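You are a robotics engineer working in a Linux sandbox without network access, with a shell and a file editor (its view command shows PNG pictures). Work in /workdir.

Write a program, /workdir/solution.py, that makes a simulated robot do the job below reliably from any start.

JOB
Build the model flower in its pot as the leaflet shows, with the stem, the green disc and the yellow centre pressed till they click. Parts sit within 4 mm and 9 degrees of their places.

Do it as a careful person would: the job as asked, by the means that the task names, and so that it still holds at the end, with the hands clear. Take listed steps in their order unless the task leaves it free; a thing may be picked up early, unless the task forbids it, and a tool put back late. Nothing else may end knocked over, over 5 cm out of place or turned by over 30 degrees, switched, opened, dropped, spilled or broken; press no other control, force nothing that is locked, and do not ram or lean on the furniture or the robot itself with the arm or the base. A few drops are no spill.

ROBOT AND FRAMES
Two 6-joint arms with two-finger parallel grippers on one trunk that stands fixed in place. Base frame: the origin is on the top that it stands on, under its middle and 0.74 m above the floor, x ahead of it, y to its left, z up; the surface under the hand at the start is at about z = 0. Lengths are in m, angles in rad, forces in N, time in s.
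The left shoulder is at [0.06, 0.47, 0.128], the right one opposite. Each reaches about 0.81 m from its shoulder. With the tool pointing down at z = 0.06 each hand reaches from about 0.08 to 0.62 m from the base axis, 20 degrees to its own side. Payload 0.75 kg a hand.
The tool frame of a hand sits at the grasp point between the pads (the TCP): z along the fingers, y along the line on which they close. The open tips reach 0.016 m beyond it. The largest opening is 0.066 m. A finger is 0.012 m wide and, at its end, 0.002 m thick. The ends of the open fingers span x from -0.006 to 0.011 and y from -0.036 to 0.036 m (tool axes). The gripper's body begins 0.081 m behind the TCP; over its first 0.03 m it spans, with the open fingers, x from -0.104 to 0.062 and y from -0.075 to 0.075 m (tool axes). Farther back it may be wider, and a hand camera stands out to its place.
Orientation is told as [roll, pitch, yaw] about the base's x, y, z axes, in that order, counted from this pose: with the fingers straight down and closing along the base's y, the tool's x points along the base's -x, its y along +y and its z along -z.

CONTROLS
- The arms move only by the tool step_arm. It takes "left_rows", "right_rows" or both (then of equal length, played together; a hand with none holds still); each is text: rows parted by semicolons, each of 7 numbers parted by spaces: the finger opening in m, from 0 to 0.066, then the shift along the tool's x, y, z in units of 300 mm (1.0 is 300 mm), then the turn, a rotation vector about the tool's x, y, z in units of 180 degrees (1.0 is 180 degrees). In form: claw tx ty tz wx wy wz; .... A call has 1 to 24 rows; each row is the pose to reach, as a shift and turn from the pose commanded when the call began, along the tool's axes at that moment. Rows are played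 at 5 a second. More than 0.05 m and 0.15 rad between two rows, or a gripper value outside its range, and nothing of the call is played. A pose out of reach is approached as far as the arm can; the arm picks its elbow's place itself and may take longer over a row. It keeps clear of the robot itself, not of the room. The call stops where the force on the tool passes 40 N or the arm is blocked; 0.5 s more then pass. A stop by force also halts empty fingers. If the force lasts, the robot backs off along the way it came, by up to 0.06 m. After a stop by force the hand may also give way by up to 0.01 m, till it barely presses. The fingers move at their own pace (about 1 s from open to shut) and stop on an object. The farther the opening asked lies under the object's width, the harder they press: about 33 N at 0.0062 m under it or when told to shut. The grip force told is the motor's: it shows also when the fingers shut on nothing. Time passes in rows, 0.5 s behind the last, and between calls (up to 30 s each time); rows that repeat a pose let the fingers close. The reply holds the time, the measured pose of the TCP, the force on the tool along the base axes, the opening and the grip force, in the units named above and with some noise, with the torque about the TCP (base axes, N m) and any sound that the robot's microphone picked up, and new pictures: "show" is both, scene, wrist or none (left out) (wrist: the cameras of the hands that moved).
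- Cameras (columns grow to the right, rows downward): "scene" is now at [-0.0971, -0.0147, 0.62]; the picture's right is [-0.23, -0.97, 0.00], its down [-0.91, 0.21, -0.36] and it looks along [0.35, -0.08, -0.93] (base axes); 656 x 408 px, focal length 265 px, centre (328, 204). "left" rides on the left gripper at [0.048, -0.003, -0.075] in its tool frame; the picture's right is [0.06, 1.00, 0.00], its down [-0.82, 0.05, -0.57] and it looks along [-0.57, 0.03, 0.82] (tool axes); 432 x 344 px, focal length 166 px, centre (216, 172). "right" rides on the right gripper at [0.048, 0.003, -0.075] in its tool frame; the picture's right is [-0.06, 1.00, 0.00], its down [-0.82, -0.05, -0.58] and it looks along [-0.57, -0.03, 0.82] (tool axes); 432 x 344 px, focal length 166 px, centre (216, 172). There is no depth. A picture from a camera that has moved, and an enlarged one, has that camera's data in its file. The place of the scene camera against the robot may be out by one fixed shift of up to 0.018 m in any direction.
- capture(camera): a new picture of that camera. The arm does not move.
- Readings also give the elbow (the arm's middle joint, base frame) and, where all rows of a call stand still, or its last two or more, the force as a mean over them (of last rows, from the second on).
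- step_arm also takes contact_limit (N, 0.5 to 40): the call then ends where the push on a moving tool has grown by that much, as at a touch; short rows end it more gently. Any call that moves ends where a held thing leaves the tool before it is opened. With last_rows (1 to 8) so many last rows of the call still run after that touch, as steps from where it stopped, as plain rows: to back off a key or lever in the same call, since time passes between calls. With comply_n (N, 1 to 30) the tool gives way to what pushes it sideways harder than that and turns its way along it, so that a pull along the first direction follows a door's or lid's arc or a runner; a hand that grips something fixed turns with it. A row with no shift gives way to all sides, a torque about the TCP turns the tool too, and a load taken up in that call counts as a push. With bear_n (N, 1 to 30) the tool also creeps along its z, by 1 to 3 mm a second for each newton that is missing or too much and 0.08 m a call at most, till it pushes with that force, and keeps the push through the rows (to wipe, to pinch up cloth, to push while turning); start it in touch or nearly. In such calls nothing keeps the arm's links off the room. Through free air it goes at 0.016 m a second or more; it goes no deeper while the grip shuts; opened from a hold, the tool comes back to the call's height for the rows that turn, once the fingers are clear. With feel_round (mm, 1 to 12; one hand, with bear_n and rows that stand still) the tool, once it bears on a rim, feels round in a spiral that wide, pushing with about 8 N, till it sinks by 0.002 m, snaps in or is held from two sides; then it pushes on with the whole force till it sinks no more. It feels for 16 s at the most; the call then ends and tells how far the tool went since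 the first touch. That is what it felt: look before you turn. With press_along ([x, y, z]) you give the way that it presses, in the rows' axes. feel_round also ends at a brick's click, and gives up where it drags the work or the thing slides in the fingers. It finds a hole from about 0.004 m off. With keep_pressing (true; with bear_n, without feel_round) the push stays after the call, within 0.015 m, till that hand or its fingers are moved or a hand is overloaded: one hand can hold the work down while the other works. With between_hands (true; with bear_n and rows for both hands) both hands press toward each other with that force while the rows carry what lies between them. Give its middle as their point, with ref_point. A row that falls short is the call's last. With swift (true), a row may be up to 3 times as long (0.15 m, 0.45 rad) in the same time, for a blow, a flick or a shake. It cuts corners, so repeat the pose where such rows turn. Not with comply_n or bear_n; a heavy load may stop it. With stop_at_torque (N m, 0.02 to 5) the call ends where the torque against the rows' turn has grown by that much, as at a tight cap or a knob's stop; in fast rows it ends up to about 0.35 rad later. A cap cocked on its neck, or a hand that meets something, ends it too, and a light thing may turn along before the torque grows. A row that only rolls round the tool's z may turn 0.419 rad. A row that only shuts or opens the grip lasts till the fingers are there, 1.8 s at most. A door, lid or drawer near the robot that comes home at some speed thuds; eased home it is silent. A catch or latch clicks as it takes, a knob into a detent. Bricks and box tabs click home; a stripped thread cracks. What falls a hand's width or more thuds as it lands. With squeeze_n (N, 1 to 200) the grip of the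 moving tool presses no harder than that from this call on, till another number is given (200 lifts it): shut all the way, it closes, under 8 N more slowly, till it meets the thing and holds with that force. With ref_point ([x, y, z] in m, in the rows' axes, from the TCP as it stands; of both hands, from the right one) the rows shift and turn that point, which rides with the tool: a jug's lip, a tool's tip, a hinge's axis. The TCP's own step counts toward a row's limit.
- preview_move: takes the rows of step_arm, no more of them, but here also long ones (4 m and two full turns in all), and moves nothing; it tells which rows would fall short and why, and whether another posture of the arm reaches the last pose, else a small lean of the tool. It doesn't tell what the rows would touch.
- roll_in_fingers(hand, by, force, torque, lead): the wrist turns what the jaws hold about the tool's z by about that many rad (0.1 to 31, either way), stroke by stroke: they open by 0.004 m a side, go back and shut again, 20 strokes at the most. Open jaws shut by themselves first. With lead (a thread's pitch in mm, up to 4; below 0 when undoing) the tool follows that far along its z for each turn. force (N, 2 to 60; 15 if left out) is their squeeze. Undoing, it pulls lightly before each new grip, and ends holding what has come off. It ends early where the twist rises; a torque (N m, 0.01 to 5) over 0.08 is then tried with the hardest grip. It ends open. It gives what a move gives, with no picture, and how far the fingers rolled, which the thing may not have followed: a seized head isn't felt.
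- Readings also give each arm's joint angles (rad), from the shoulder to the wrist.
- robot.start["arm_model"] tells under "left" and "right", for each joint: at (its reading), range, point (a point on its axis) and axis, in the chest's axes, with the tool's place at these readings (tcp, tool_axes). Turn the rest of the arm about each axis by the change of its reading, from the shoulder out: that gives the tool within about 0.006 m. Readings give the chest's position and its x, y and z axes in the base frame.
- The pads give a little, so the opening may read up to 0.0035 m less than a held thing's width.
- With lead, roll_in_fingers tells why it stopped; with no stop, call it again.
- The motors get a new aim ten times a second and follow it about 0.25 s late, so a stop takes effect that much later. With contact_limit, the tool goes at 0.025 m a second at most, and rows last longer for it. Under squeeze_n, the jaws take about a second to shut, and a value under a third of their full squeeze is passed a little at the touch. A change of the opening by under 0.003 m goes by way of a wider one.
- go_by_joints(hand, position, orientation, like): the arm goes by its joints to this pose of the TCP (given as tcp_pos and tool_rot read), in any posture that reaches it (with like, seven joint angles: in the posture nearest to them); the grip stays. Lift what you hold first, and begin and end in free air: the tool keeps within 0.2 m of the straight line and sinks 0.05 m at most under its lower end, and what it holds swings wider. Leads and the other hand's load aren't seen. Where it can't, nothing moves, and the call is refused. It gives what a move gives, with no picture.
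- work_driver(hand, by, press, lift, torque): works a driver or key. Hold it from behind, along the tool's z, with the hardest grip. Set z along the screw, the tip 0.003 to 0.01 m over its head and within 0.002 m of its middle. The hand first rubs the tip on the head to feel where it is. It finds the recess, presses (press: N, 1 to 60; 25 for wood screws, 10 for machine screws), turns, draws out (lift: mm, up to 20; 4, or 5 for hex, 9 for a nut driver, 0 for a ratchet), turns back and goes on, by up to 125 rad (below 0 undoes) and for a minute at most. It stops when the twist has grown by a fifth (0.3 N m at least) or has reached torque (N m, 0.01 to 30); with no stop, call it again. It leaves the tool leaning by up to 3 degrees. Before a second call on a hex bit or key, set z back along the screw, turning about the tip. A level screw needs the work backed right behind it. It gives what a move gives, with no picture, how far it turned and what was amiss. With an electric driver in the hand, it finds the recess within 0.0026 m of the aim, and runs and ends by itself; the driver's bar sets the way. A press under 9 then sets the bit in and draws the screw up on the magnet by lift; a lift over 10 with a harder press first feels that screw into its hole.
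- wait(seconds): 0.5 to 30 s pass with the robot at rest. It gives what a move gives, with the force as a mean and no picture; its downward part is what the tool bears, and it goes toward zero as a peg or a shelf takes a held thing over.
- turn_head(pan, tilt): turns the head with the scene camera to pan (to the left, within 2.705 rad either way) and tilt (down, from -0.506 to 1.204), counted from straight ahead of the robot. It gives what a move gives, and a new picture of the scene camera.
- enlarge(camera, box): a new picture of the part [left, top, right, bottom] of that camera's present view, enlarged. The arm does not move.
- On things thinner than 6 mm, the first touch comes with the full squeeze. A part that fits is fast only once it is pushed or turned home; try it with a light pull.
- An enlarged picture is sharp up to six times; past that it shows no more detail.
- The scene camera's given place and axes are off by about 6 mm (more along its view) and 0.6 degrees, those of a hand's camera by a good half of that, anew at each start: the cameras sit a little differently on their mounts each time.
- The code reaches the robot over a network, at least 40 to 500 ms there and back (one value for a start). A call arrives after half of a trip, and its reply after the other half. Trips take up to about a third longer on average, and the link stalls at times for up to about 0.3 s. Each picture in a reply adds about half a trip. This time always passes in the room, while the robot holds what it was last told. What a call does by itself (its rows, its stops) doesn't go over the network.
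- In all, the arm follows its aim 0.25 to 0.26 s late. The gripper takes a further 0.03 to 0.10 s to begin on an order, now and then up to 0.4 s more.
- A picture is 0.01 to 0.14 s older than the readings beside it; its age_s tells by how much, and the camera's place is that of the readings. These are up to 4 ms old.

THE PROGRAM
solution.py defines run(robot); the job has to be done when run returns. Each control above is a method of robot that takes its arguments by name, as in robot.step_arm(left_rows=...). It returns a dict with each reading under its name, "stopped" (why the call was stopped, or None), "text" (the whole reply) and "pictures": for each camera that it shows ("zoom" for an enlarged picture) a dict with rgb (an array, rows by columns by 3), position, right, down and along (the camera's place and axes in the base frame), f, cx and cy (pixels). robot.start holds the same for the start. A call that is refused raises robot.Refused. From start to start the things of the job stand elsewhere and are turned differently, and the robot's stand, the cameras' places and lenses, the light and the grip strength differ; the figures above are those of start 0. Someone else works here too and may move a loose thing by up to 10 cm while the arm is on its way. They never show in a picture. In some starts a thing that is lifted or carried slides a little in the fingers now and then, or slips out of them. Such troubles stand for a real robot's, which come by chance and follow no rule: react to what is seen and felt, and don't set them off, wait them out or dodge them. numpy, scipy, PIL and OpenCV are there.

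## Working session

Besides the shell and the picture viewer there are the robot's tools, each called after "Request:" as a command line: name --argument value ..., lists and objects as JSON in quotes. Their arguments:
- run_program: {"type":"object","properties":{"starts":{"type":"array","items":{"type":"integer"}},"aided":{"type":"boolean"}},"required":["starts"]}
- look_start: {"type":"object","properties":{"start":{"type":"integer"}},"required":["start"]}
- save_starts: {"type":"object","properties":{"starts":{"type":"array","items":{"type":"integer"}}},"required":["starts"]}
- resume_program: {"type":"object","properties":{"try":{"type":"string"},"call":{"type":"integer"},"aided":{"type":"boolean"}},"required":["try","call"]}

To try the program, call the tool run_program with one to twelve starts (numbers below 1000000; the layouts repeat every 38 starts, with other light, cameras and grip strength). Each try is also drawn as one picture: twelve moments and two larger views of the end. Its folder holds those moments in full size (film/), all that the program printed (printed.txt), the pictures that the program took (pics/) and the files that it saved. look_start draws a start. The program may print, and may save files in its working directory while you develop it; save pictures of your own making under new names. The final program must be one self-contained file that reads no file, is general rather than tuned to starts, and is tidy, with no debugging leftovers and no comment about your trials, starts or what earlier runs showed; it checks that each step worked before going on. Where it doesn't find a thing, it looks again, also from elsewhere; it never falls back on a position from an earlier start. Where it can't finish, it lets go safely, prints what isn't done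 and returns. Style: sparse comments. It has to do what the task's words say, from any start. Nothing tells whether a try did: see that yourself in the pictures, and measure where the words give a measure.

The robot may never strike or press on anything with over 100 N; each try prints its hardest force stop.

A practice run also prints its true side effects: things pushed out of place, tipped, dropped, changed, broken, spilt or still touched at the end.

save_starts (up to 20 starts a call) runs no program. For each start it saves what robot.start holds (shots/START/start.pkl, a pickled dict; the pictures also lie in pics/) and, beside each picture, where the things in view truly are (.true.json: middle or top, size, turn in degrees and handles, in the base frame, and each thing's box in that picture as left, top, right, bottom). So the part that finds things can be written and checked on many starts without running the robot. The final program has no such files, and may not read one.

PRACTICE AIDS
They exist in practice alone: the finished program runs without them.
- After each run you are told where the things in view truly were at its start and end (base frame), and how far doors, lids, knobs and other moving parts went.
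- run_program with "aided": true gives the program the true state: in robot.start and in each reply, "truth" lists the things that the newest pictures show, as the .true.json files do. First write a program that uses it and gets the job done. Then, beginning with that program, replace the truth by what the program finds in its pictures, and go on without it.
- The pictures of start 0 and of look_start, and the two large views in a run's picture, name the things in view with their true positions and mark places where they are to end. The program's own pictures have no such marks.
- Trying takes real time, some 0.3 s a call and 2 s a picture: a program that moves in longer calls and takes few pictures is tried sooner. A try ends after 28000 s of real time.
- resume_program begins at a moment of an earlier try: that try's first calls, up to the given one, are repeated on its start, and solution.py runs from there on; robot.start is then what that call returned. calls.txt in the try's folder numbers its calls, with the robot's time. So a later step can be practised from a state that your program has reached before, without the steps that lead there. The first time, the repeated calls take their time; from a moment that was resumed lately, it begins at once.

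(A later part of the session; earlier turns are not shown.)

```bash
cd /workdir; cat src/h_holds.py exp/trace.py
```

```text
# ---------------------------------------------------------------- ways to hold the parts

NEVER = np.inf
STANDOFF, HOVER, LIFT = 0.06, 0.024, 0.03


@dataclasses.dataclass(eq=False)
class Hold:
    """A hand on a part: the tool's pose in the part's frame, and how ill that suits putting the part in."""
    hand: str
    T: np.ndarray
    zone: str
    width: float
    cost: float


def pinch(point, closing, down, lean, depth):
    """Both tool poses that lean from down and reach depth (mm) past the point (mm) with their lowest corner."""
    approach = rot(closing * lean * DEG) @ down
    angle = max(abs(lean) * DEG, 1e-3)
    inset = min(depth / 2 / np.sin(angle), 5)
    back = depth / np.cos(angle) - inset * np.tan(angle)
    for y in (closing, -closing):
        R = np.c_[np.cross(y, approach), y, approach]
        on_tool = TIP + np.array([np.sign(R[:, 0] @ down) * (5 - inset), 0, -back]) * MM
        yield pose(R, np.multiply(point, MM) - R @ on_tool)


def holds(zone, width, point, depth, ways, leans, cost=lambda lean, T: NEVER):
    return [Hold(hand, T, zone, width * MM, cost(lean, T)) for hand in HANDS for closing, down in ways
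            for lean in leans for T in pinch(point, closing, down, lean, depth)]


def all_round(down, step=30):
    return [(rot(EZ * a * DEG) @ EY, rot(EZ * a * DEG) @ down) for a in range(0, 360, step)]


def blade_holds(width, thick, point, slope, cost):
    along, _, normal = rot(-EY * slope * DEG).T
    flat = [(normal, rot(normal * a * DEG) @ -along) for a in range(-120, 121, 30)]
    return (holds('blade', width, point, 3.3, [(EY, -normal)], range(-45, 46, 15), lambda lean, T: cost)
            + holds('blade', width, point, 3.3, [(EY, normal)], range(-40, 41, 20))
            + holds('blade', thick, point, 4, flat, [0]))


HOLDS = {
    STEM: holds('middle', 15.8, (0, 0, 60), 9, all_round(-EX), (-45, -30, 0),
                lambda lean, T: (lean + 45) / 45 + 2 * (T[2, 0] < 0))
    + holds('foot', 15.8, (0, 0, 14), 9, all_round(-EX), (0, 30)),
    LEAF: holds('root', 10, (-2.5, 0, 10), 5, [(EY, -EZ)], (-60, -45, -30, -15, -6, 0, 6, 12, 20), lambda lean, T: 0)
    + holds('root', 10, (0, 0, 8), 4, [(EY, EX)], (-15, 0, 15))
    + holds('root', 6, (0, 0, -9), 5, [(EY, EZ)], range(-60, 61, 20)) + blade_holds(33.8, 3.5, (34.9, 0, 38), 38, 4),
    DISC: holds('peg', 9, (0, 0, 5), 4.2, all_round(-EZ), (10, 25, 40), lambda lean, T: lean / 50)
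    + holds('rim', 58, (0, 0, -5), 7, all_round(-EZ), (20, 50), lambda lean, T: 1.5)
    + holds('hub', 19.5, (0, 0, -24), 5, all_round(EZ, 45), (20, 60)),
    PETAL: holds('root', 9.4, (2, 0, 2), 4.5, [(EY, -EZ)], range(-50, 11, 10), lambda lean, T: abs(lean + 15) / 70)
    + holds('root', 9.4, (-0.5, 0, 2), 4.5, [(EY, -EZ)], (20, 28, 36, 45), lambda lean, T: lean / 45)
    + holds('root', 4.6, (0, 0, -6), 4, [(EY, EZ)], range(-40, 41, 20)) + blade_holds(26.4, 3, (40, 0, 8.3), 11, 8),
    CENTRE: holds('rim', 46, (0, 0, 12), 5.5, all_round(-EZ), (10, 25, 40), lambda lean, T: lean / 50)
    + holds('hub', 21.9, (0, 0, 2), 3.3, all_round(EZ, 45), (10, 40))
    + holds('hub', 22, (0, 0, 11), 2, [(EZ, down) for _, down in all_round(EX)], [0]),
}


def freeing(hold):
    """The opening that lets go of a part."""
    return min(hold.width + (0.004 if hold.width < 0.0095 else 0.012), FULL_OPEN)


def strain(q):
    return 0.4 * abs(q[3]) + 0.1 * abs(q[5]) + ramp(q[4], 0.6, 0.25) + ramp(q[2], 0.95, 0.6) + ramp(abs(q[5]), 2.7, 3)


def risk(room):
    return NEVER if room < -1.5 * MM else max(4 - room / MM, 0) ** 2 / 9


def gripper(T, opening):
    return [Node(T, shape=PALM)] + [Node(T @ shift(y=s * opening / 2), shape=FINGERS[s]) for s in (1, -1)]


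Step = collections.namedtuple('Step', 'kind hold where')


class Planner:
    """Finds the cheapest chain of picking, passing, setting down and putting in for one part."""
    PASS, REST = 3.5, 3.0

    def __init__(self, bench, part, seats, doubts, rng):
        self.bench, self.part, self.shape, self.seats, self.doubts, self.rng = bench, part, part.shape, seats, doubts, rng
        self.others = [node for node in bench.things if node is not part]
        self.spaces = {arm.hand: Space(arm, self.others) for arm in bench.arms}
        self.finish, self.on_spot = functools.cache(self.finish), functools.cache(self.on_spot)

    def through(self, hand, stops, opening, margin=0.1):
        """The cost of passing tool poses, each with the extra room that it needs."""
        joints, space = [], self.spaces[hand]
        for T, _ in stops:
            joints.append(ik(hand, T, margin))
            if joints[-1] is None or np.abs(joints[-1] - joints[0]).max() > 1:
                return NEVER
        room = 1.0
        for T, extra in stops:
            room = min(room, space.hand_room(T, opening) - extra * MM)
            if risk(room) == NEVER:
                return NEVER
        return risk(min(room, space.arm_room(joints[0]) - 0.012)) + max(map(strain, joints))

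    def pick(self, hold, at):
        """Cost and opening for taking the part where it lies."""
        T = at @ hold.T
        if T[2, 2] > -0.4:
            return NEVER, None
        stops = [(T @ shift(z=-back), extra) for back, extra in ((0, 0), (STANDOFF, 7), (0.012, 0), (0.03, 1))]
        stops.append((shift(z=LIFT) @ T, 0))
        wide, narrow = (min(hold.width + more, FULL_OPEN) for more in (0.015, 0.007))
        cost = self.through(hold.hand, stops, wide)
        return min((cost, wide), (0.6 + self.through(hold.hand, stops, narrow), narrow)) if cost > 1.2 else (cost, wide)

    def insertion(self, hold, at):
        if hold.cost == NEVER:
            return NEVER
        entry = ENTRY[self.shape]
        T = at @ shift(z=entry - 6 * MM) @ hold.T
        stops = [(T, -2), (shift(z=HOVER + 6 * MM) @ T, 5), (T @ shift(z=-0.04), 0), (shift(z=0.008) @ T, 0)]
        return hold.cost + self.through(hold.hand, stops, freeing(hold), 0.1 if hold in HOLDS[self.shape] else 0.04)

    def finish(self, hold):
        """Cost and seat for putting the part in with this hold."""
        cost, seat = min(((self.insertion(hold, seat.world) + extra, seat) for seat, extra in self.seats.items()),
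                         key=lambda option: option[0])
        if self.shape is DISC and hold in HOLDS[DISC]:
            # The hidden socket may lie an eighth of a turn further round.
            cost = max(cost, min(self.insertion(hold, s.world @ turn(EZ, np.pi / 4)) for s in self.seats))
        return cost + self.doubt('insert', hold), seat

    def doubt(self, kind, hold):
        return sum(2.5 / (1 + (gap(hold.T, bad.hold.T)[1] / 0.3) ** 2) for bad in self.doubts
                   if (bad.kind, bad.hold.hand, bad.hold.zone) == (kind, hold.hand, hold.zone))

    def spots(self):
        """Poses in which the part would lie flat and free, the roomiest first."""
        P = Cloud(self.others + [node for arm in self.bench.arms for node in arm.base]).P
        found = []
        for x, y, yaw in self.rng.uniform((0.06, -0.42, 0), (0.52, 0.42, 2 * np.pi), (1500, 3)):
            T = resting(self.shape, turn(EZ, yaw) @ RESTS[self.shape][0], np.array([x, y, 0]))
            near = P[(np.abs(P[:, 0] - x) < 0.12) & (np.abs(P[:, 1] - y) < 0.12)]
            R = rot(EZ * yaw)[:2, :2]
            own = apply(T, self.shape.points)[:, :2] @ R
            flat = near[:, :2] @ R
            away = np.maximum(own.min(0) - flat, flat - own.max(0)).max(1)
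            free = away[near[:, 2] > 6.5 * MM].min(initial=0.05)
            if free > 0.012:
                found.append((-min(free, 0.035), len(found), shift(z=near[away < 0.005, 2].max(initial=0)) @ T))
        return [T for _, _, T in sorted(found)[:300]]

    def on_spot(self, hold, index):
        return self.pick(hold, self.spots[index])[0]

    def rest(self, first, second):
        """Cost and pose for setting the part down so that it can be taken with the second hold."""
        best, tried = (NEVER, None), 0
        for index, T in enumerate(self.spots):
            if all(ik(h.hand, T @ h.T, 0.1) is not None for h in (first, second)):
                cost = self.on_spot(second, index) + 0.5 * self.on_spot(first, index)
                best = min(best, (cost, T), key=lambda option: option[0])
                tried += 1 if cost == NEVER else 5
                if tried > 60:
                    break
        return best

    def meeting(self, first, second):
        """Cost and pose of the part for passing it from the first hold to the second."""
        giver = Cloud(gripper(first.T, freeing(first)))
        room = min(node.shape.distance(apply(inv(node.T), giver.P)).min()
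                   for back in (0, 0.03) for node in gripper(second.T @ shift(z=-back), second.width + 0.015))
        best, found = (NEVER, None), 0
        if room < 6 * MM:
            return best
        across = unit(sum(-SIDE[h.hand] * h.T[:3, 2] for h in (first, second)))
        facing = Rotation.align_vectors([EY], [across])[0].as_matrix()
        for _ in range(120):
            R = rot(self.rng.normal(0, 0.3, 3)) @ rot(EY * self.rng.uniform(0, 2 * np.pi)) @ facing
            T = pose(R, self.rng.uniform((0.1, -0.22, 0.1), (0.42, 0.22, 0.38)))
            if all(ik(h.hand, T @ h.T, 0.15) is not None for h in (first, second)):
                cost = 3 * T[2, 3] + risk(self.spaces['left'].things.room(T, self.shape) - 0.025) + 0.5 * sum(
                    self.through(h.hand, [(T @ h.T @ shift(z=-back), 24) for back in (0, STANDOFF)], FULL_OPEN, 0.15)
                    for h in (first, second))
                best = min(best, (cost + risk(room - 8 * MM), T), key=lambda option: option[0])
                found += cost < NEVER
                if found > 5:
                    break
        return best

    def changes(self, hold):
        """The holds that can follow on this one, and how."""
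        def from_above(h):
            return (RESTS[self.shape][0] @ h.T)[2, 2] < -0.4

        for other in HOLDS[self.shape]:
            if from_above(hold) and from_above(other):
                yield self.REST, 'rest', other
            if other.hand != hold.hand and other.zone != hold.zone and other.T[:3, 2] @ hold.T[:3, 2] < 0.35:
                yield self.PASS, 'pass', other

    def plan(self, held=None):
        """The steps from where the part lies, or from the hold that has it, to its seat."""
        starts = [(0.0, held, [])] if held else [
            (cost + self.doubt('pick', hold), hold, [Step('pick', hold, opening)])
            for hold in HOLDS[self.shape] for cost, opening in [self.pick(hold, self.part.world)] if cost < NEVER]
        queue, order, done, budget = [], itertools.count(), set(), 250

        def offer(cost, ahead, *entry):
            if cost + ahead < NEVER:
                heapq.heappush(queue, (cost + ahead, next(order), cost, *entry))

        def ahead_of(hold):
            return min(self.finish(hold)[0], self.REST + 4)

        for cost, hold, steps in starts:
            offer(cost, 0, 'reached', hold, steps, None)
        while queue:
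            _, _, cost, kind, hold, steps, before = heapq.heappop(queue)
            if kind == 'finished':
                return steps
            if kind == 'spread':
                for price, change, other in self.changes(hold):
                    offer(cost + price + self.doubt(change, other), 1.5 + ahead_of(other), change, other, steps, hold)
            elif kind == 'reached' and hold not in done:
                done.add(hold)
                price, seat = self.finish(hold)
                offer(cost + price, 0, 'finished', hold, steps + [Step('insert', hold, seat)], None)
                offer(cost, self.REST + 1.5, 'spread', hold, steps, None)
            elif hold not in done and budget > 0:
                price, where = (self.rest if kind == 'rest' else self.meeting)(before, hold)
                offer(cost + price, ahead_of(hold), 'reached', hold, steps + [Step(kind, hold, where)], None)
                budget -= 1
        raise Trouble('no way found to bring the %s to its place' % NAMES[self.shape])

import pickle, time, re, traceback
np.set_printoptions(precision=3,suppress=True,linewidth=170)
LOG=[];KEEP=[];_n=[0];NOW=[0];LAST=[[]];TR=[None]
def log(*a): LOG.append('%5.0f '%NOW[0]+' '.join(map(str,a)))
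def ps(T): return '%s %s'%((T[:3,3]*1e3).round(1),Rotation.from_matrix(T[:3,:3]).as_euler('xyz',degrees=True).round(1))
def draw(view,sights,text=''):
    im=np.clip(view.rgb,0,255).astype('u1')
    for si in sights:
        if si.view is not view: continue
        for (P,n,e,c),m in zip(si.sets,si.matches()):
            uv=view.pixels(apply(view.seen(si.node),P))
            for a,b in zip(np.clip(uv,-9,3000),m):
                cv2.circle(im,tuple(np.round(a*16).astype(int).tolist()),9,(0,60,255) if b>0.5 else (255,0,0),-1,cv2.LINE_AA,4)
    cv2.putText(im,text,(3,14),0,0.45,(0,0,0),3);cv2.putText(im,text,(3,14),0,0.45,(255,255,0),1)
    return im
def dump(text,S=None):
    S=S or LAST[0];_n[0]+=1;A=[];sc=[]
    for s in S: s.measure(3)
    for v in {id(s.view):s.view for s in S}.values():
        own=[s for s in S if s.view is v];t='%.2f'%own[0].score()+('/%.2f'%tally(own[1:]) if own[1:] else '');sc.append(t)
        im=draw(v,S,'%d %s %s'%(_n[0],text,t));im=im[max(im.shape[0]-344,0)//2:,max(im.shape[1]-432,0)//2:][:344,:432];A.append(np.pad(im,((0,344-im.shape[0]),(0,432-im.shape[1]),(0,0))))
    if A: cv2.imwrite('o%03d.jpg'%_n[0],np.hstack(A)[...,::-1],[1,85])
    return '#%d %s %s'%(_n[0],text,' '.join(sc))
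_fit=fit
def fit(sights,*a,**k): LAST[0]=sights;return _fit(sights,*a,**k)
def after(cls,name,f,pre=None):
    g=getattr(cls,name)
    def w(*a,**k):
        r=None
        if pre: log(pre(*a))
        try: r=g(*a,**k);return r
        finally:
            if f:
                try: log(f(r,*a))
                except Exception: log(traceback.format_exc()[-300:])
    setattr(cls,name,w)
def er(a): return 'e%s%s'%((a.offset*1e3).round().astype(int),(rotvec(a.twist)/DEG).round().astype(int))
def hs(h): return '%s:%s/%.0f:%.0f%s'%(h.hand[0],h.zone,h.width*1e3,np.arctan2(-h.T[0,2],-h.T[2,2])/DEG if h.zone in('root','blade') else np.arccos(-h.T[2,2])/DEG,'+' if h.T[1,1]>0 else '-')
_heard=Job.heard
def heard(s,r):
    NOW[0]=r['t'];_heard(s,r)
    ex=[l for l in r['text'].split('\n') if not re.match(r'(t:|left_|right_|chest|head |truth|left joints|right joints)',l)]
    if ex: log('   >>',' | '.join(ex)[:200])
Job.heard=heard
HOLD=[None]
def _pt(j,a,p,h,o): HOLD[0]=h;return 'take %s %s open %.0f'%(NAMES[p.shape],hs(h),o*1e3)
after(Job,'take',lambda r,j,a,*_:'  gripped %.1f'%(a.opening*1e3),_pt)
after(Job,'aim',lambda r,j,a,p,*_:'  %s %s %s'%(dump('aim'),ps(inv(p.world@HOLD[0].T)@a.tool.T),er(a)))
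after(Job,'check_load',lambda r,j,a:'  %s %s op %.1f'%(dump('load'),ps(inv(a.hold.T)@inv(a.held.T)),a.opening*1e3))
after(Job,'watch',lambda r,j,a,s,*_:'  %s %s tip%s %s %s'%(dump('watch'),ps(inv(s.world)@a.held.world),(apply(inv(s.world)@a.held.world,EZ*a.held.shape.low[2])[:2]*1e3).round(1),er(a),er(j.other(a))))
after(Job,'sits',lambda r,j,a,p,s:'  %s %s %s'%(dump('sits'),ps(inv(s.world)@p.world),r))
after(Job,'find_socket',lambda r,j,a:dump('socket'))
after(Job,'press',None,lambda j,p,a:'PRESS '+NAMES[p.shape])
after(Job,'search',None,lambda j,s:'SEARCH '+NAMES[s])
after(Job,'lay_aside',None,lambda j,a:'ASIDE')
after(Bench,'pin_down',lambda r,b,p,s:'%s %s %s %.2f'%(dump('pin'),NAMES[p.shape],ps(p.world),r))
after(Planner,'plan',lambda r,p,*_:'plan '+(' '.join(s.kind+' '+hs(s.hold) for s in r) if r else 'NONE'))
_ov=Bench.overview
def overview(b): b.last=_ov(b);return b.last
Bench.overview=overview
def _sv(r,b):
    S=[Sight(b.last,n,b.blockers+b.limbs) for n in b.things if n.shape.tint];_n[0]+=1
    for s in S: s.measure(3)
    cv2.imwrite('o%03d.jpg'%_n[0],draw(b.last,S)[...,::-1],[1,88])
    KEEP.append((_n[0],[(k,ALLS.index(n.shape),n.world) for k,L in (('f',[b.pot,b.leaflet]+b.boards),('b',b.built),('l',b.loose)) for n in L]))
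    return '#%d survey built %d loose %d missing %s pot %s'%(_n[0],len(b.built),len(b.loose),[b.missing(s) for s in COUNTS],ps(b.pot.T))
ALLS=[POT,LEAFLET,*BOARDS,*COUNTS]
after(Bench,'survey',_sv)
_print=print
def print(*a): log('!!',*a)
_run=run
def run(robot):
    t=time.time()
    try: _run(robot)
    except Exception: log('CRASH',traceback.format_exc()[-900:])
    log('real %.0f cpu %.0f'%(time.time()-t,time.process_time()))
    r=robot.capture(camera='scene')
    if 'truth' in r: log('truth',[(o['name'][6:10],o['centre'],o['yaw'],o['tilt']) for o in r['truth'] if 'yaw' in o and o['centre'][2]>.03])
    open('log.txt','w').write('\n'.join(LOG)+'\n');pickle.dump(KEEP,open('keep.pkl','wb'))
    _print([l for l in LOG if '!!' in l or 'CRASH' in l][-1][:300])
```

```bash
cd /workdir; for s in 7 6 5; do echo == $s; grep -E '!!|>>|real|truth|PRESS|SEARCH|ASIDE' runs/023_start$s/log.txt | cut -c1-210; done
```

```text
== 7
  104    >> heard: snap
  236 !! Setback: the leaf would not go in.
  486    >> heard: snap
  805    >> stops so far: 1, the hardest at 44 N | stopped in row 1 (left hand): the force on the tool passed its limit at 44 N (the readings are from after the stop); the commanded pose is now the measured one
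  806    >> stops so far: 1, the hardest at 44 N
  806 !! Setback: left arm stopped: stopped in row 1 (left hand): the force on the tool passed its limit at 44 N (the readings are from after the stop); the commanded pose is now the measured one.
  809    >> stops so far: 1, the hardest at 44 N
  812    >> stops so far: 1, the hardest at 44 N
  820    >> stops so far: 1, the hardest at 44 N
  828    >> stops so far: 1, the hardest at 44 N
  834    >> stops so far: 1, the hardest at 44 N
  844    >> stops so far: 1, the hardest at 44 N
  850    >> stops so far: 1, the hardest at 44 N
  852    >> stops so far: 1, the hardest at 44 N
  855    >> stops so far: 1, the hardest at 44 N
  858    >> stops so far: 1, the hardest at 44 N
  860    >> stops so far: 1, the hardest at 44 N
  862    >> stops so far: 1, the hardest at 44 N
  863    >> stops so far: 1, the hardest at 44 N
  865    >> stops so far: 1, the hardest at 44 N
  868    >> stops so far: 1, the hardest at 44 N
  875    >> stops so far: 1, the hardest at 44 N
  881    >> stops so far: 1, the hardest at 44 N
  882    >> stops so far: 1, the hardest at 44 N
  888    >> stops so far: 1, the hardest at 44 N
  889    >> stops so far: 1, the hardest at 44 N
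  894    >> stops so far: 1, the hardest at 44 N
  898    >> stops so far: 1, the hardest at 44 N
  899    >> stops so far: 1, the hardest at 44 N
  905    >> stops so far: 1, the hardest at 44 N
  909    >> stops so far: 1, the hardest at 44 N
  910    >> stops so far: 1, the hardest at 44 N
  912    >> stops so far: 1, the hardest at 44 N
  914    >> stops so far: 1, the hardest at 44 N
  914 !! Setback: the petal did not stay in.
  922    >> stops so far: 1, the hardest at 44 N
  924    >> stops so far: 1, the hardest at 44 N
  929    >> stops so far: 1, the hardest at 44 N
  938    >> stops so far: 1, the hardest at 44 N
  941    >> stops so far: 1, the hardest at 44 N
  948    >> stops so far: 1, the hardest at 44 N
  954    >> stops so far: 1, the hardest at 44 N
  955    >> stops so far: 1, the hardest at 44 N
  958    >> stops so far: 1, the hardest at 44 N
  959    >> stops so far: 1, the hardest at 44 N
  962    >> stops so far: 1, the hardest at 44 N
  964    >> stops so far: 1, the hardest at 44 N
  966    >> stops so far: 1, the hardest at 44 N
  968    >> stops so far: 1, the hardest at 44 N
  970    >> stops so far: 1, the hardest at 44 N
  971    >> stops so far: 1, the hardest at 44 N
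  973    >> stops so far: 1, the hardest at 44 N
  975    >> stops so far: 1, the hardest at 44 N
  978    >> stops so far: 1, the hardest at 44 N
  983    >> stops so far: 1, the hardest at 44 N
  987    >> stops so far: 1, the hardest at 44 N
  992    >> stops so far: 1, the hardest at 44 N
  994    >> stops so far: 1, the hardest at 44 N
  997    >> stops so far: 1, the hardest at 44 N
  999    >> stops so far: 1, the hardest at 44 N
 1004    >> stops so far: 1, the hardest at 44 N
 1008    >> stops so far: 1, the hardest at 44 N
 1010    >> stops so far: 1, the hardest at 44 N
 1016    >> stops so far: 1, the hardest at 44 N
 1020    >> stops so far: 1, the hardest at 44 N
 1021    >> stops so far: 1, the hardest at 44 N
 1022    >> stops so far: 1, the hardest at 44 N
 1025    >> stops so far: 1, the hardest at 44 N
 1031    >> stops so far: 1, the hardest at 44 N
 1035    >> stops so far: 1, the hardest at 44 N
 1043    >> stops so far: 1, the hardest at 44 N
 1050    >> stops so far: 1, the hardest at 44 N
 1052    >> stops so far: 1, the hardest at 44 N
 1061    >> stops so far: 1, the hardest at 44 N
 1065    >> stops so far: 1, the hardest at 44 N
 1068    >> stops so far: 1, the hardest at 44 N
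 1070    >> stops so far: 1, the hardest at 44 N
 1072    >> stops so far: 1, the hardest at 44 N
 1074    >> stops so far: 1, the hardest at 44 N
 1075    >> stops so far: 1, the hardest at 44 N
 1078    >> stops so far: 1, the hardest at 44 N
 1080    >> stops so far: 1, the hardest at 44 N
 1083    >> stops so far: 1, the hardest at 44 N
 1089    >> stops so far: 1, the hardest at 44 N
 1093    >> stops so far: 1, the hardest at 44 N
 1098    >> stops so far: 1, the hardest at 44 N
 1100    >> stops so far: 1, the hardest at 44 N
 1105    >> stops so far: 1, the hardest at 44 N
 1109    >> stops so far: 1, the hardest at 44 N
 1110    >> stops so far: 1, the hardest at 44 N
 1111    >> stops so far: 1, the hardest at 44 N
 1114    >> stops so far: 1, the hardest at 44 N
 1120    >> stops so far: 1, the hardest at 44 N
 1125    >> stops so far: 1, the hardest at 44 N
 1132    >> stops so far: 1, the hardest at 44 N
 1139    >> stops so far: 1, the hardest at 44 N
 1140    >> stops so far: 1, the hardest at 44 N
 1148    >> stops so far: 1, the hardest at 44 N
 1150    >> stops so far: 1, the hardest at 44 N
 1153    >> stops so far: 1, the hardest at 44 N
 1154    >> stops so far: 1, the hardest at 44 N
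 1157    >> stops so far: 1, the hardest at 44 N
 1160    >> stops so far: 1, the hardest at 44 N
 1161    >> stops so far: 1, the hardest at 44 N
 1163    >> stops so far: 1, the hardest at 44 N
 1165    >> stops so far: 2, the hardest at 44 N | stopped in row 4 (left hand): the force on the tool passed its limit at 44 N (the readings are from after the stop); the commanded pose is now the measured one
 1167    >> stops so far: 2, the hardest at 44 N
 1167 !! Setback: left arm stopped: stopped in row 4 (left hand): the force on the tool passed its limit at 44 N (the readings are from after the stop); the commanded pose is now the measured one.
 1170    >> stops so far: 2, the hardest at 44 N
 1173    >> stops so far: 2, the hardest at 44 N
 1181    >> stops so far: 2, the hardest at 44 N
 1186    >> stops so far: 2, the hardest at 44 N
 1194    >> stops so far: 2, the hardest at 44 N
 1196    >> stops so far: 2, the hardest at 44 N
 1199    >> stops so far: 2, the hardest at 44 N
 1200    >> stops so far: 2, the hardest at 44 N
 1203    >> stops so far: 2, the hardest at 44 N
 1205    >> stops so far: 2, the hardest at 44 N
 1206    >> stops so far: 2, the hardest at 44 N
 1209    >> stops so far: 2, the hardest at 44 N
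 1210    >> stops so far: 2, the hardest at 44 N
 1212    >> stops so far: 2, the hardest at 44 N
 1214    >> stops so far: 2, the hardest at 44 N
 1217    >> stops so far: 2, the hardest at 44 N
 1224    >> stops so far: 2, the hardest at 44 N
 1226    >> stops so far: 2, the hardest at 44 N
 1230    >> stops so far: 2, the hardest at 44 N
 1235    >> stops so far: 2, the hardest at 44 N
 1237    >> stops so far: 2, the hardest at 44 N
 1239    >> stops so far: 2, the hardest at 44 N
 1242    >> stops so far: 2, the hardest at 44 N
 1244    >> stops so far: 2, the hardest at 44 N
 1246    >> stops so far: 2, the hardest at 44 N
 1251    >> stops so far: 2, the hardest at 44 N
 1255    >> stops so far: 2, the hardest at 44 N
 1256    >> stops so far: 2, the hardest at 44 N
 1257    >> stops so far: 2, the hardest at 44 N
 1260    >> stops so far: 2, the hardest at 44 N
 1266    >> stops so far: 2, the hardest at 44 N
 1272    >> stops so far: 2, the hardest at 44 N
 1278    >> stops so far: 2, the hardest at 44 N
 1284    >> stops so far: 2, the hardest at 44 N
 1289    >> stops so far: 2, the hardest at 44 N
 1291    >> stops so far: 2, the hardest at 44 N
 1293    >> stops so far: 2, the hardest at 44 N
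 1294    >> stops so far: 2, the hardest at 44 N
 1297    >> stops so far: 3, the hardest at 47 N | stopped in row 5 (right hand): the force on the tool passed its limit at 47 N (the readings are from after the stop); the commanded pose is now the measured on
 1298    >> stops so far: 3, the hardest at 47 N
 1298 !! Setback: right arm stopped: stopped in row 5 (right hand): the force on the tool passed its limit at 47 N (the readings are from after the stop); the commanded pose is now the measured one.
 1301    >> stops so far: 3, the hardest at 47 N
 1306    >> stops so far: 3, the hardest at 47 N
 1312    >> stops so far: 3, the hardest at 47 N
 1318    >> stops so far: 3, the hardest at 47 N
 1325    >> stops so far: 3, the hardest at 47 N
 1327    >> stops so far: 3, the hardest at 47 N
 1330    >> stops so far: 3, the hardest at 47 N
 1331    >> stops so far: 3, the hardest at 47 N
 1334    >> stops so far: 3, the hardest at 47 N
 1336    >> stops so far: 4, the hardest at 47 N | stopped in row 4 (right hand): the force on the tool passed its limit at 41 N (the readings are from after the stop); the commanded pose is now the measured on
 1337    >> stops so far: 4, the hardest at 47 N
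 1337 !! Setback: right arm stopped: stopped in row 4 (right hand): the force on the tool passed its limit at 41 N (the readings are from after the stop); the commanded pose is now the measured one.
 1339    >> stops so far: 4, the hardest at 47 N
 1342    >> stops so far: 4, the hardest at 47 N
 1348    >> stops so far: 4, the hardest at 47 N
 1355    >> stops so far: 4, the hardest at 47 N
 1360    >> stops so far: 4, the hardest at 47 N
 1362    >> stops so far: 4, the hardest at 47 N
 1364    >> stops so far: 4, the hardest at 47 N
 1366    >> stops so far: 4, the hardest at 47 N
 1369    >> stops so far: 5, the hardest at 48 N | stopped in row 6 (right hand): the force on the tool passed its limit at 48 N (the readings are from after the stop); the commanded pose is now the measured on
 1370    >> stops so far: 5, the hardest at 48 N
 1370 !! Setback: right arm stopped: stopped in row 6 (right hand): the force on the tool passed its limit at 48 N (the readings are from after the stop); the commanded pose is now the measured one.
 1373    >> stops so far: 5, the hardest at 48 N
 1378    >> stops so far: 5, the hardest at 48 N
 1385    >> stops so far: 5, the hardest at 48 N
 1391    >> stops so far: 5, the hardest at 48 N
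 1393    >> stops so far: 5, the hardest at 48 N
 1399    >> stops so far: 5, the hardest at 48 N
 1402    >> stops so far: 5, the hardest at 48 N
 1404    >> stops so far: 5, the hardest at 48 N
 1405    >> stops so far: 5, the hardest at 48 N
 1408    >> stops so far: 5, the hardest at 48 N
 1410    >> stops so far: 5, the hardest at 48 N
 1412    >> stops so far: 6, the hardest at 48 N | stopped in row 4 (right hand): the force on the tool passed its limit at 40 N (the readings are from after the stop); the commanded pose is now the measured on
 1413    >> stops so far: 6, the hardest at 48 N
 1413 !! Setback: right arm stopped: stopped in row 4 (right hand): the force on the tool passed its limit at 40 N (the readings are from after the stop); the commanded pose is now the measured one.
 1415    >> stops so far: 6, the hardest at 48 N
 1419    >> stops so far: 6, the hardest at 48 N
 1425    >> stops so far: 6, the hardest at 48 N
 1432    >> stops so far: 6, the hardest at 48 N
 1433    >> stops so far: 6, the hardest at 48 N
 1439    >> stops so far: 6, the hardest at 48 N
 1442    >> stops so far: 6, the hardest at 48 N
 1443    >> stops so far: 6, the hardest at 48 N
 1445    >> stops so far: 6, the hardest at 48 N
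 1448    >> stops so far: 6, the hardest at 48 N
 1450    >> stops so far: 6, the hardest at 48 N
 1451    >> stops so far: 6, the hardest at 48 N
 1453    >> stops so far: 7, the hardest at 53 N | stopped in row 3 (right hand): the force on the tool passed its limit at 53 N (the readings are from after the stop); the commanded pose is now the measured on
 1454    >> stops so far: 7, the hardest at 53 N
 1454 !! Setback: right arm stopped: stopped in row 3 (right hand): the force on the tool passed its limit at 53 N (the readings are from after the stop); the commanded pose is now the measured one.
 1457    >> stops so far: 7, the hardest at 53 N
 1463    >> stops so far: 7, the hardest at 53 N
 1469    >> stops so far: 7, the hardest at 53 N
 1474    >> stops so far: 7, the hardest at 53 N
 1482    >> stops so far: 7, the hardest at 53 N
 1485    >> stops so far: 7, the hardest at 53 N
 1486    >> stops so far: 7, the hardest at 53 N
 1488    >> stops so far: 7, the hardest at 53 N
 1490    >> stops so far: 7, the hardest at 53 N
 1493    >> stops so far: 8, the hardest at 53 N | stopped in row 6 (right hand): the force on the tool passed its limit at 42 N (the readings are from after the stop); the commanded pose is now the measured on
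 1494    >> stops so far: 8, the hardest at 53 N
 1494 !! Setback: right arm stopped: stopped in row 6 (right hand): the force on the tool passed its limit at 42 N (the readings are from after the stop); the commanded pose is now the measured one.
 1496    >> stops so far: 8, the hardest at 53 N
 1499    >> stops so far: 8, the hardest at 53 N
 1505    >> stops so far: 8, the hardest at 53 N
 1512    >> stops so far: 8, the hardest at 53 N
 1520    >> stops so far: 8, the hardest at 53 N
 1521    >> stops so far: 8, the hardest at 53 N
 1524    >> stops so far: 8, the hardest at 53 N
 1526    >> stops so far: 8, the hardest at 53 N
 1528    >> stops so far: 8, the hardest at 53 N
 1530    >> stops so far: 8, the hardest at 53 N
 1532    >> stops so far: 8, the hardest at 53 N
 1533    >> stops so far: 8, the hardest at 53 N
 1536    >> stops so far: 8, the hardest at 53 N
 1538    >> stops so far: 8, the hardest at 53 N
 1544    >> stops so far: 8, the hardest at 53 N
 1548    >> stops so far: 8, the hardest at 53 N
 1550    >> stops so far: 8, the hardest at 53 N
 1551    >> stops so far: 8, the hardest at 53 N
 1554    >> stops so far: 8, the hardest at 53 N
 1558    >> stops so far: 8, the hardest at 53 N
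 1568    >> stops so far: 8, the hardest at 53 N
 1574    >> stops so far: 8, the hardest at 53 N
 1582    >> stops so far: 8, the hardest at 53 N
 1585    >> stops so far: 8, the hardest at 53 N
 1587    >> stops so far: 8, the hardest at 53 N
 1589    >> stops so far: 8, the hardest at 53 N
 1591    >> stops so far: 8, the hardest at 53 N
 1593    >> stops so far: 8, the hardest at 53 N
 1596    >> stops so far: 8, the hardest at 53 N
 1598    >> stops so far: 8, the hardest at 53 N
 1600    >> stops so far: 8, the hardest at 53 N
 1606    >> stops so far: 8, the hardest at 53 N
 1612    >> stops so far: 8, the hardest at 53 N
 1615    >> stops so far: 8, the hardest at 53 N
 1620    >> stops so far: 8, the hardest at 53 N
 1626    >> stops so far: 8, the hardest at 53 N
 1630    >> stops so far: 8, the hardest at 53 N
 1631    >> stops so far: 8, the hardest at 53 N
 1633    >> stops so far: 8, the hardest at 53 N
 1635    >> stops so far: 8, the hardest at 53 N
 1642    >> stops so far: 8, the hardest at 53 N
 1648    >> stops so far: 8, the hardest at 53 N
 1650    >> stops so far: 8, the hardest at 53 N
 1658    >> stops so far: 8, the hardest at 53 N
< truncated lines 259-830 >
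...far: 4, the hardest at 40 N
 2337    >> stops so far: 4, the hardest at 40 N
 2339    >> stops so far: 5, the hardest at 41 N | stopped in row 4 (left hand): the force on the tool passed its limit at 41 N (the readings are from after the stop); the commanded pose is now the measured one
 2340    >> stops so far: 5, the hardest at 41 N
 2340 !! Setback: left arm stopped: stopped in row 4 (left hand): the force on the tool passed its limit at 41 N (the readings are from after the stop); the commanded pose is now the measured one.
 2343    >> stops so far: 5, the hardest at 41 N
 2349    >> stops so far: 5, the hardest at 41 N
 2350    >> stops so far: 5, the hardest at 41 N
 2356    >> stops so far: 5, the hardest at 41 N
 2360    >> stops so far: 5, the hardest at 41 N
 2364    >> stops so far: 5, the hardest at 41 N
 2367    >> stops so far: 5, the hardest at 41 N
 2368    >> stops so far: 5, the hardest at 41 N
 2371    >> stops so far: 5, the hardest at 41 N
 2372    >> stops so far: 5, the hardest at 41 N
 2374    >> stops so far: 5, the hardest at 41 N
 2376    >> stops so far: 5, the hardest at 41 N
 2378    >> stops so far: 5, the hardest at 41 N
 2380    >> stops so far: 5, the hardest at 41 N
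 2382    >> stops so far: 5, the hardest at 41 N
 2384    >> stops so far: 5, the hardest at 41 N
 2386    >> stops so far: 5, the hardest at 41 N
 2388    >> stops so far: 5, the hardest at 41 N
 2389    >> stops so far: 5, the hardest at 41 N
 2389 !! Setback: the left hand missed the petal.
 2392    >> stops so far: 5, the hardest at 41 N
 2395    >> stops so far: 5, the hardest at 41 N
 2403    >> stops so far: 5, the hardest at 41 N
 2406    >> stops so far: 5, the hardest at 41 N
 2414    >> stops so far: 5, the hardest at 41 N
 2417    >> stops so far: 5, the hardest at 41 N
 2419    >> stops so far: 5, the hardest at 41 N
 2420    >> stops so far: 5, the hardest at 41 N
 2422    >> stops so far: 5, the hardest at 41 N
 2424    >> stops so far: 5, the hardest at 41 N
 2427    >> stops so far: 5, the hardest at 41 N
 2428    >> stops so far: 5, the hardest at 41 N
 2430    >> stops so far: 5, the hardest at 41 N
 2433    >> stops so far: 5, the hardest at 41 N
 2434    >> stops so far: 6, the hardest at 41 N | stopped in row 4 (left hand): the force on the tool passed its limit at 40 N (the readings are from after the stop); the commanded pose is now the measured one
 2435    >> stops so far: 6, the hardest at 41 N
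 2435 !! Setback: left arm stopped: stopped in row 4 (left hand): the force on the tool passed its limit at 40 N (the readings are from after the stop); the commanded pose is now the measured one.
 2438    >> stops so far: 6, the hardest at 41 N
 2444    >> stops so far: 6, the hardest at 41 N
 2445    >> stops so far: 6, the hardest at 41 N
 2452    >> stops so far: 6, the hardest at 41 N
 2454    >> stops so far: 6, the hardest at 41 N
 2460    >> stops so far: 6, the hardest at 41 N
 2462    >> left hand out of reach, approached as far as the arm can: row 1 (row 1: the arm would meet the robot's body; short by 0.012 m and 0.017 rad) | stops so far: 6, the hardest at 41 N
 2464    >> left hand out of reach, approached as far as the arm can: row 4 (row 4: the arm would meet the robot's body; short by 0.011 m and 0.017 rad) | stops so far: 6, the hardest at 41 N
 2466    >> left hand out of reach, approached as far as the arm can: row 5 (row 5: the arm would meet the robot's body; short by 0.007 m and 0.0 rad) | stops so far: 6, the hardest at 41 N
 2469    >> stops so far: 6, the hardest at 41 N
 2471    >> left hand out of reach, approached as far as the arm can: row 5 (row 5: the arm would meet the robot's body; short by 0.003 m and 0.0 rad) | stops so far: 6, the hardest at 41 N
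 2474    >> stops so far: 6, the hardest at 41 N
 2477    >> left hand out of reach, approached as far as the arm can: row 11 (row 11: the arm would meet the robot's body; short by 0.005 m and 0.0 rad) | stops so far: 6, the hardest at 41 N
 2478    >> left hand out of reach, approached as far as the arm can: row 1 (row 1: the arm would meet the robot's body; short by 0.004 m and 0.0 rad) | stops so far: 6, the hardest at 41 N
 2480    >> left hand out of reach, approached as far as the arm can: row 1 (row 1: the arm would meet the robot's body; short by 0.048 m and 0.052 rad) | stops so far: 6, the hardest at 41 N
 2482    >> stops so far: 6, the hardest at 41 N
 2484    >> left hand out of reach, approached as far as the arm can: row 1 (row 1: the arm would meet the robot's body; short by 0.016 m and 0.017 rad) | stops so far: 6, the hardest at 41 N
 2485    >> stops so far: 6, the hardest at 41 N
 2486    >> left hand out of reach, approached as far as the arm can: row 1 (row 1: the arm would meet the robot's body; short by 0.048 m and 0.035 rad) | stops so far: 6, the hardest at 41 N
 2489    >> stops so far: 6, the hardest at 41 N
 2490    >> left hand out of reach, approached as far as the arm can: row 1 (row 1: the arm would meet the robot's body; short by 0.01 m and 0.0 rad) | stops so far: 6, the hardest at 41 N
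 2492    >> stops so far: 6, the hardest at 41 N
 2494    >> stops so far: 6, the hardest at 41 N
 2495    >> stops so far: 6, the hardest at 41 N
 2495 !! Setback: the left hand missed the petal.
 2496    >> left hand out of reach, approached as far as the arm can: row 1 (row 1: the arm would meet the robot's body; short by 0.048 m and 0.035 rad) | stops so far: 6, the hardest at 41 N
 2500    >> stops so far: 6, the hardest at 41 N
 2506    >> stops so far: 6, the hardest at 41 N
 2509    >> stops so far: 6, the hardest at 41 N
 2514    >> stops so far: 6, the hardest at 41 N
 2516    >> stops so far: 6, the hardest at 41 N
 2517    >> stops so far: 7, the hardest at 41 N | stopped in row 3 (left hand): the force on the tool passed its limit at 40 N (the readings are from after the stop); the commanded pose is now the measured one
 2518    >> stops so far: 7, the hardest at 41 N
 2518 !! Setback: left arm stopped: stopped in row 3 (left hand): the force on the tool passed its limit at 40 N (the readings are from after the stop); the commanded pose is now the measured one.
 2521    >> stops so far: 7, the hardest at 41 N
 2525    >> stops so far: 7, the hardest at 41 N
 2532    >> stops so far: 7, the hardest at 41 N
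 2535    >> stops so far: 7, the hardest at 41 N
 2543    >> stops so far: 7, the hardest at 41 N
 2545    >> stops so far: 7, the hardest at 41 N
 2548    >> stops so far: 7, the hardest at 41 N
 2549    >> stops so far: 7, the hardest at 41 N
 2551    >> stops so far: 7, the hardest at 41 N
 2553    >> stops so far: 7, the hardest at 41 N
 2556    >> stops so far: 7, the hardest at 41 N
 2557    >> stops so far: 7, the hardest at 41 N
 2559    >> stops so far: 7, the hardest at 41 N
 2561    >> stops so far: 7, the hardest at 41 N
 2563    >> stops so far: 8, the hardest at 41 N | stopped in row 4 (left hand): the force on the tool passed its limit at 40 N (the readings are from after the stop); the commanded pose is now the measured one
 2565    >> stops so far: 8, the hardest at 41 N
 2565 !! Setback: left arm stopped: stopped in row 4 (left hand): the force on the tool passed its limit at 40 N (the readings are from after the stop); the commanded pose is now the measured one.
 2567    >> stops so far: 8, the hardest at 41 N
 2573    >> stops so far: 8, the hardest at 41 N
 2574    >> stops so far: 8, the hardest at 41 N
 2581    >> stops so far: 8, the hardest at 41 N
 2583    >> stops so far: 8, the hardest at 41 N
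 2590    >> stops so far: 8, the hardest at 41 N
 2593    >> stops so far: 8, the hardest at 41 N
 2595    >> stops so far: 8, the hardest at 41 N
 2597    >> stops so far: 8, the hardest at 41 N
 2598    >> stops so far: 8, the hardest at 41 N
 2601    >> stops so far: 8, the hardest at 41 N
 2603    >> stops so far: 9, the hardest at 41 N | stopped in row 5 (left hand): the force on the tool passed its limit at 40 N (the readings are from after the stop); the commanded pose is now the measured one
 2604    >> stops so far: 9, the hardest at 41 N
 2604 !! Setback: left arm stopped: stopped in row 5 (left hand): the force on the tool passed its limit at 40 N (the readings are from after the stop); the commanded pose is now the measured one.
 2607    >> stops so far: 9, the hardest at 41 N
 2611    >> stops so far: 9, the hardest at 41 N
 2617    >> stops so far: 9, the hardest at 41 N
 2620    >> stops so far: 9, the hardest at 41 N
 2628    >> stops so far: 9, the hardest at 41 N
 2630    >> stops so far: 9, the hardest at 41 N
 2633    >> stops so far: 9, the hardest at 41 N
 2634    >> stops so far: 9, the hardest at 41 N
 2637    >> stops so far: 9, the hardest at 41 N
 2638    >> stops so far: 9, the hardest at 41 N
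 2641    >> stops so far: 10, the hardest at 44 N | stopped in row 6 (left hand): the force on the tool passed its limit at 44 N (the readings are from after the stop); the commanded pose is now the measured on
 2642    >> stops so far: 10, the hardest at 44 N
 2642 !! Setback: left arm stopped: stopped in row 6 (left hand): the force on the tool passed its limit at 44 N (the readings are from after the stop); the commanded pose is now the measured one.
 2645    >> stops so far: 10, the hardest at 44 N
 2651    >> stops so far: 10, the hardest at 44 N
 2653    >> stops so far: 10, the hardest at 44 N
 2660    >> stops so far: 10, the hardest at 44 N
 2665    >> stops so far: 10, the hardest at 44 N
 2673    >> stops so far: 10, the hardest at 44 N
 2676    >> stops so far: 10, the hardest at 44 N
 2677    >> stops so far: 10, the hardest at 44 N
 2679    >> stops so far: 10, the hardest at 44 N
 2681    >> stops so far: 10, the hardest at 44 N
 2682    >> stops so far: 10, the hardest at 44 N
 2684    >> stops so far: 10, the hardest at 44 N
 2686    >> stops so far: 10, the hardest at 44 N
 2688    >> stops so far: 10, the hardest at 44 N
 2689    >> stops so far: 10, the hardest at 44 N
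 2691    >> stops so far: 10, the hardest at 44 N
 2694    >> stops so far: 10, the hardest at 44 N
 2700    >> stops so far: 10, the hardest at 44 N
 2702    >> stops so far: 10, the hardest at 44 N
 2707    >> stops so far: 10, the hardest at 44 N
 2710    >> stops so far: 10, the hardest at 44 N
 2711    >> stops so far: 10, the hardest at 44 N
 2713    >> stops so far: 10, the hardest at 44 N
 2715    >> stops so far: 10, the hardest at 44 N
 2716    >> stops so far: 10, the hardest at 44 N
 2718    >> stops so far: 10, the hardest at 44 N
 2721    >> stops so far: 10, the hardest at 44 N
 2722    >> stops so far: 10, the hardest at 44 N
 2724    >> stops so far: 10, the hardest at 44 N
 2726    >> stops so far: 10, the hardest at 44 N
 2727    >> stops so far: 10, the hardest at 44 N
 2729    >> stops so far: 10, the hardest at 44 N
 2732    >> stops so far: 10, the hardest at 44 N
 2738    >> stops so far: 10, the hardest at 44 N
 2742    >> stops so far: 10, the hardest at 44 N
 2748    >> stops so far: 10, the hardest at 44 N
 2750    >> stops so far: 10, the hardest at 44 N
 2755    >> stops so far: 10, the hardest at 44 N
 2756    >> stops so far: 10, the hardest at 44 N
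 2758    >> stops so far: 10, the hardest at 44 N
 2762    >> stops so far: 10, the hardest at 44 N
 2763    >> stops so far: 10, the hardest at 44 N
 2765    >> stops so far: 10, the hardest at 44 N
 2768    >> stops so far: 10, the hardest at 44 N
 2770    >> stops so far: 10, the hardest at 44 N
 2771    >> stops so far: 10, the hardest at 44 N
 2778    >> stops so far: 10, the hardest at 44 N
 2780    >> stops so far: 10, the hardest at 44 N
 2783    >> stops so far: 10, the hardest at 44 N
 2785    >> stops so far: 10, the hardest at 44 N
 2789    >> stops so far: 10, the hardest at 44 N
 2790    >> stops so far: 10, the hardest at 44 N
 2795    >> stops so far: 10, the hardest at 44 N
 2804    >> stops so far: 10, the hardest at 44 N
 2805    >> stops so far: 10, the hardest at 44 N
 2807    >> heard: thud | stops so far: 10, the hardest at 44 N
 2810    >> stops so far: 10, the hardest at 44 N
 2810 !! Setback: the petal did not stay in.
 2818    >> stops so far: 10, the hardest at 44 N
 2819    >> stops so far: 10, the hardest at 44 N
 2825    >> stops so far: 10, the hardest at 44 N
 2826    >> stops so far: 10, the hardest at 44 N
 2826 SEARCH petal
 2834    >> stops so far: 10, the hardest at 44 N
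 2839    >> stops so far: 10, the hardest at 44 N
 2844    >> stops so far: 10, the hardest at 44 N
 2851    >> stops so far: 10, the hardest at 44 N
 2855    >> stops so far: 10, the hardest at 44 N
 2859    >> stops so far: 10, the hardest at 44 N
 2865    >> stops so far: 10, the hardest at 44 N
 2868    >> stops so far: 10, the hardest at 44 N
 2875    >> stops so far: 10, the hardest at 44 N
 2877    >> stops so far: 10, the hardest at 44 N
 2881    >> stops so far: 10, the hardest at 44 N
 2885    >> stops so far: 10, the hardest at 44 N
 2888    >> stops so far: 10, the hardest at 44 N
 2892    >> stops so far: 10, the hardest at 44 N
 2896    >> stops so far: 10, the hardest at 44 N
 2900    >> stops so far: 10, the hardest at 44 N
 2904    >> stops so far: 10, the hardest at 44 N
 2908    >> stops so far: 10, the hardest at 44 N
 2911    >> stops so far: 10, the hardest at 44 N
 2915    >> stops so far: 10, the hardest at 44 N
 2920    >> stops so far: 10, the hardest at 44 N
 2926    >> stops so far: 10, the hardest at 44 N
 2926 !! Setback: cannot find a petal.
 2926 SEARCH petal
 2933    >> stops so far: 10, the hardest at 44 N
 2939    >> stops so far: 10, the hardest at 44 N
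 2944    >> stops so far: 10, the hardest at 44 N
 2950    >> stops so far: 10, the hardest at 44 N
 2954    >> stops so far: 10, the hardest at 44 N
 2959    >> stops so far: 10, the hardest at 44 N
 2963    >> stops so far: 10, the hardest at 44 N
 2968    >> stops so far: 10, the hardest at 44 N
 2973    >> stops so far: 10, the hardest at 44 N
 2978    >> stops so far: 10, the hardest at 44 N
 2982    >> stops so far: 10, the hardest at 44 N
 2987    >> stops so far: 10, the hardest at 44 N
 2992    >> stops so far: 10, the hardest at 44 N
 2998    >> stops so far: 10, the hardest at 44 N
 3000    >> stops so far: 10, the hardest at 44 N
 3000 !! Setback: no way found to bring the petal to its place.
 3007    >> stops so far: 10, the hardest at 44 N
 3009    >> stops so far: 10, the hardest at 44 N
 3017    >> stops so far: 10, the hardest at 44 N
 3019    >> stops so far: 10, the hardest at 44 N
 3019 !! Setback: no way found to bring the petal to its place.
 3025    >> stops so far: 10, the hardest at 44 N
 3025 !! Not done: petal, centre.
 3025 real 2493 cpu 168
 3025 truth [('ed f', [0.316, 0.044, 0.033], -84.0, 0), ('peta', [0.321, -0.008, 0.2], -85.0, 6), ('peta', [0.276, 0.076, 0.2], 140.0, 6), ('peta', [0.356, 0.011, 0.2], -40.0, 6), ('peta', [0.283, 0.003, 0.2], 
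```

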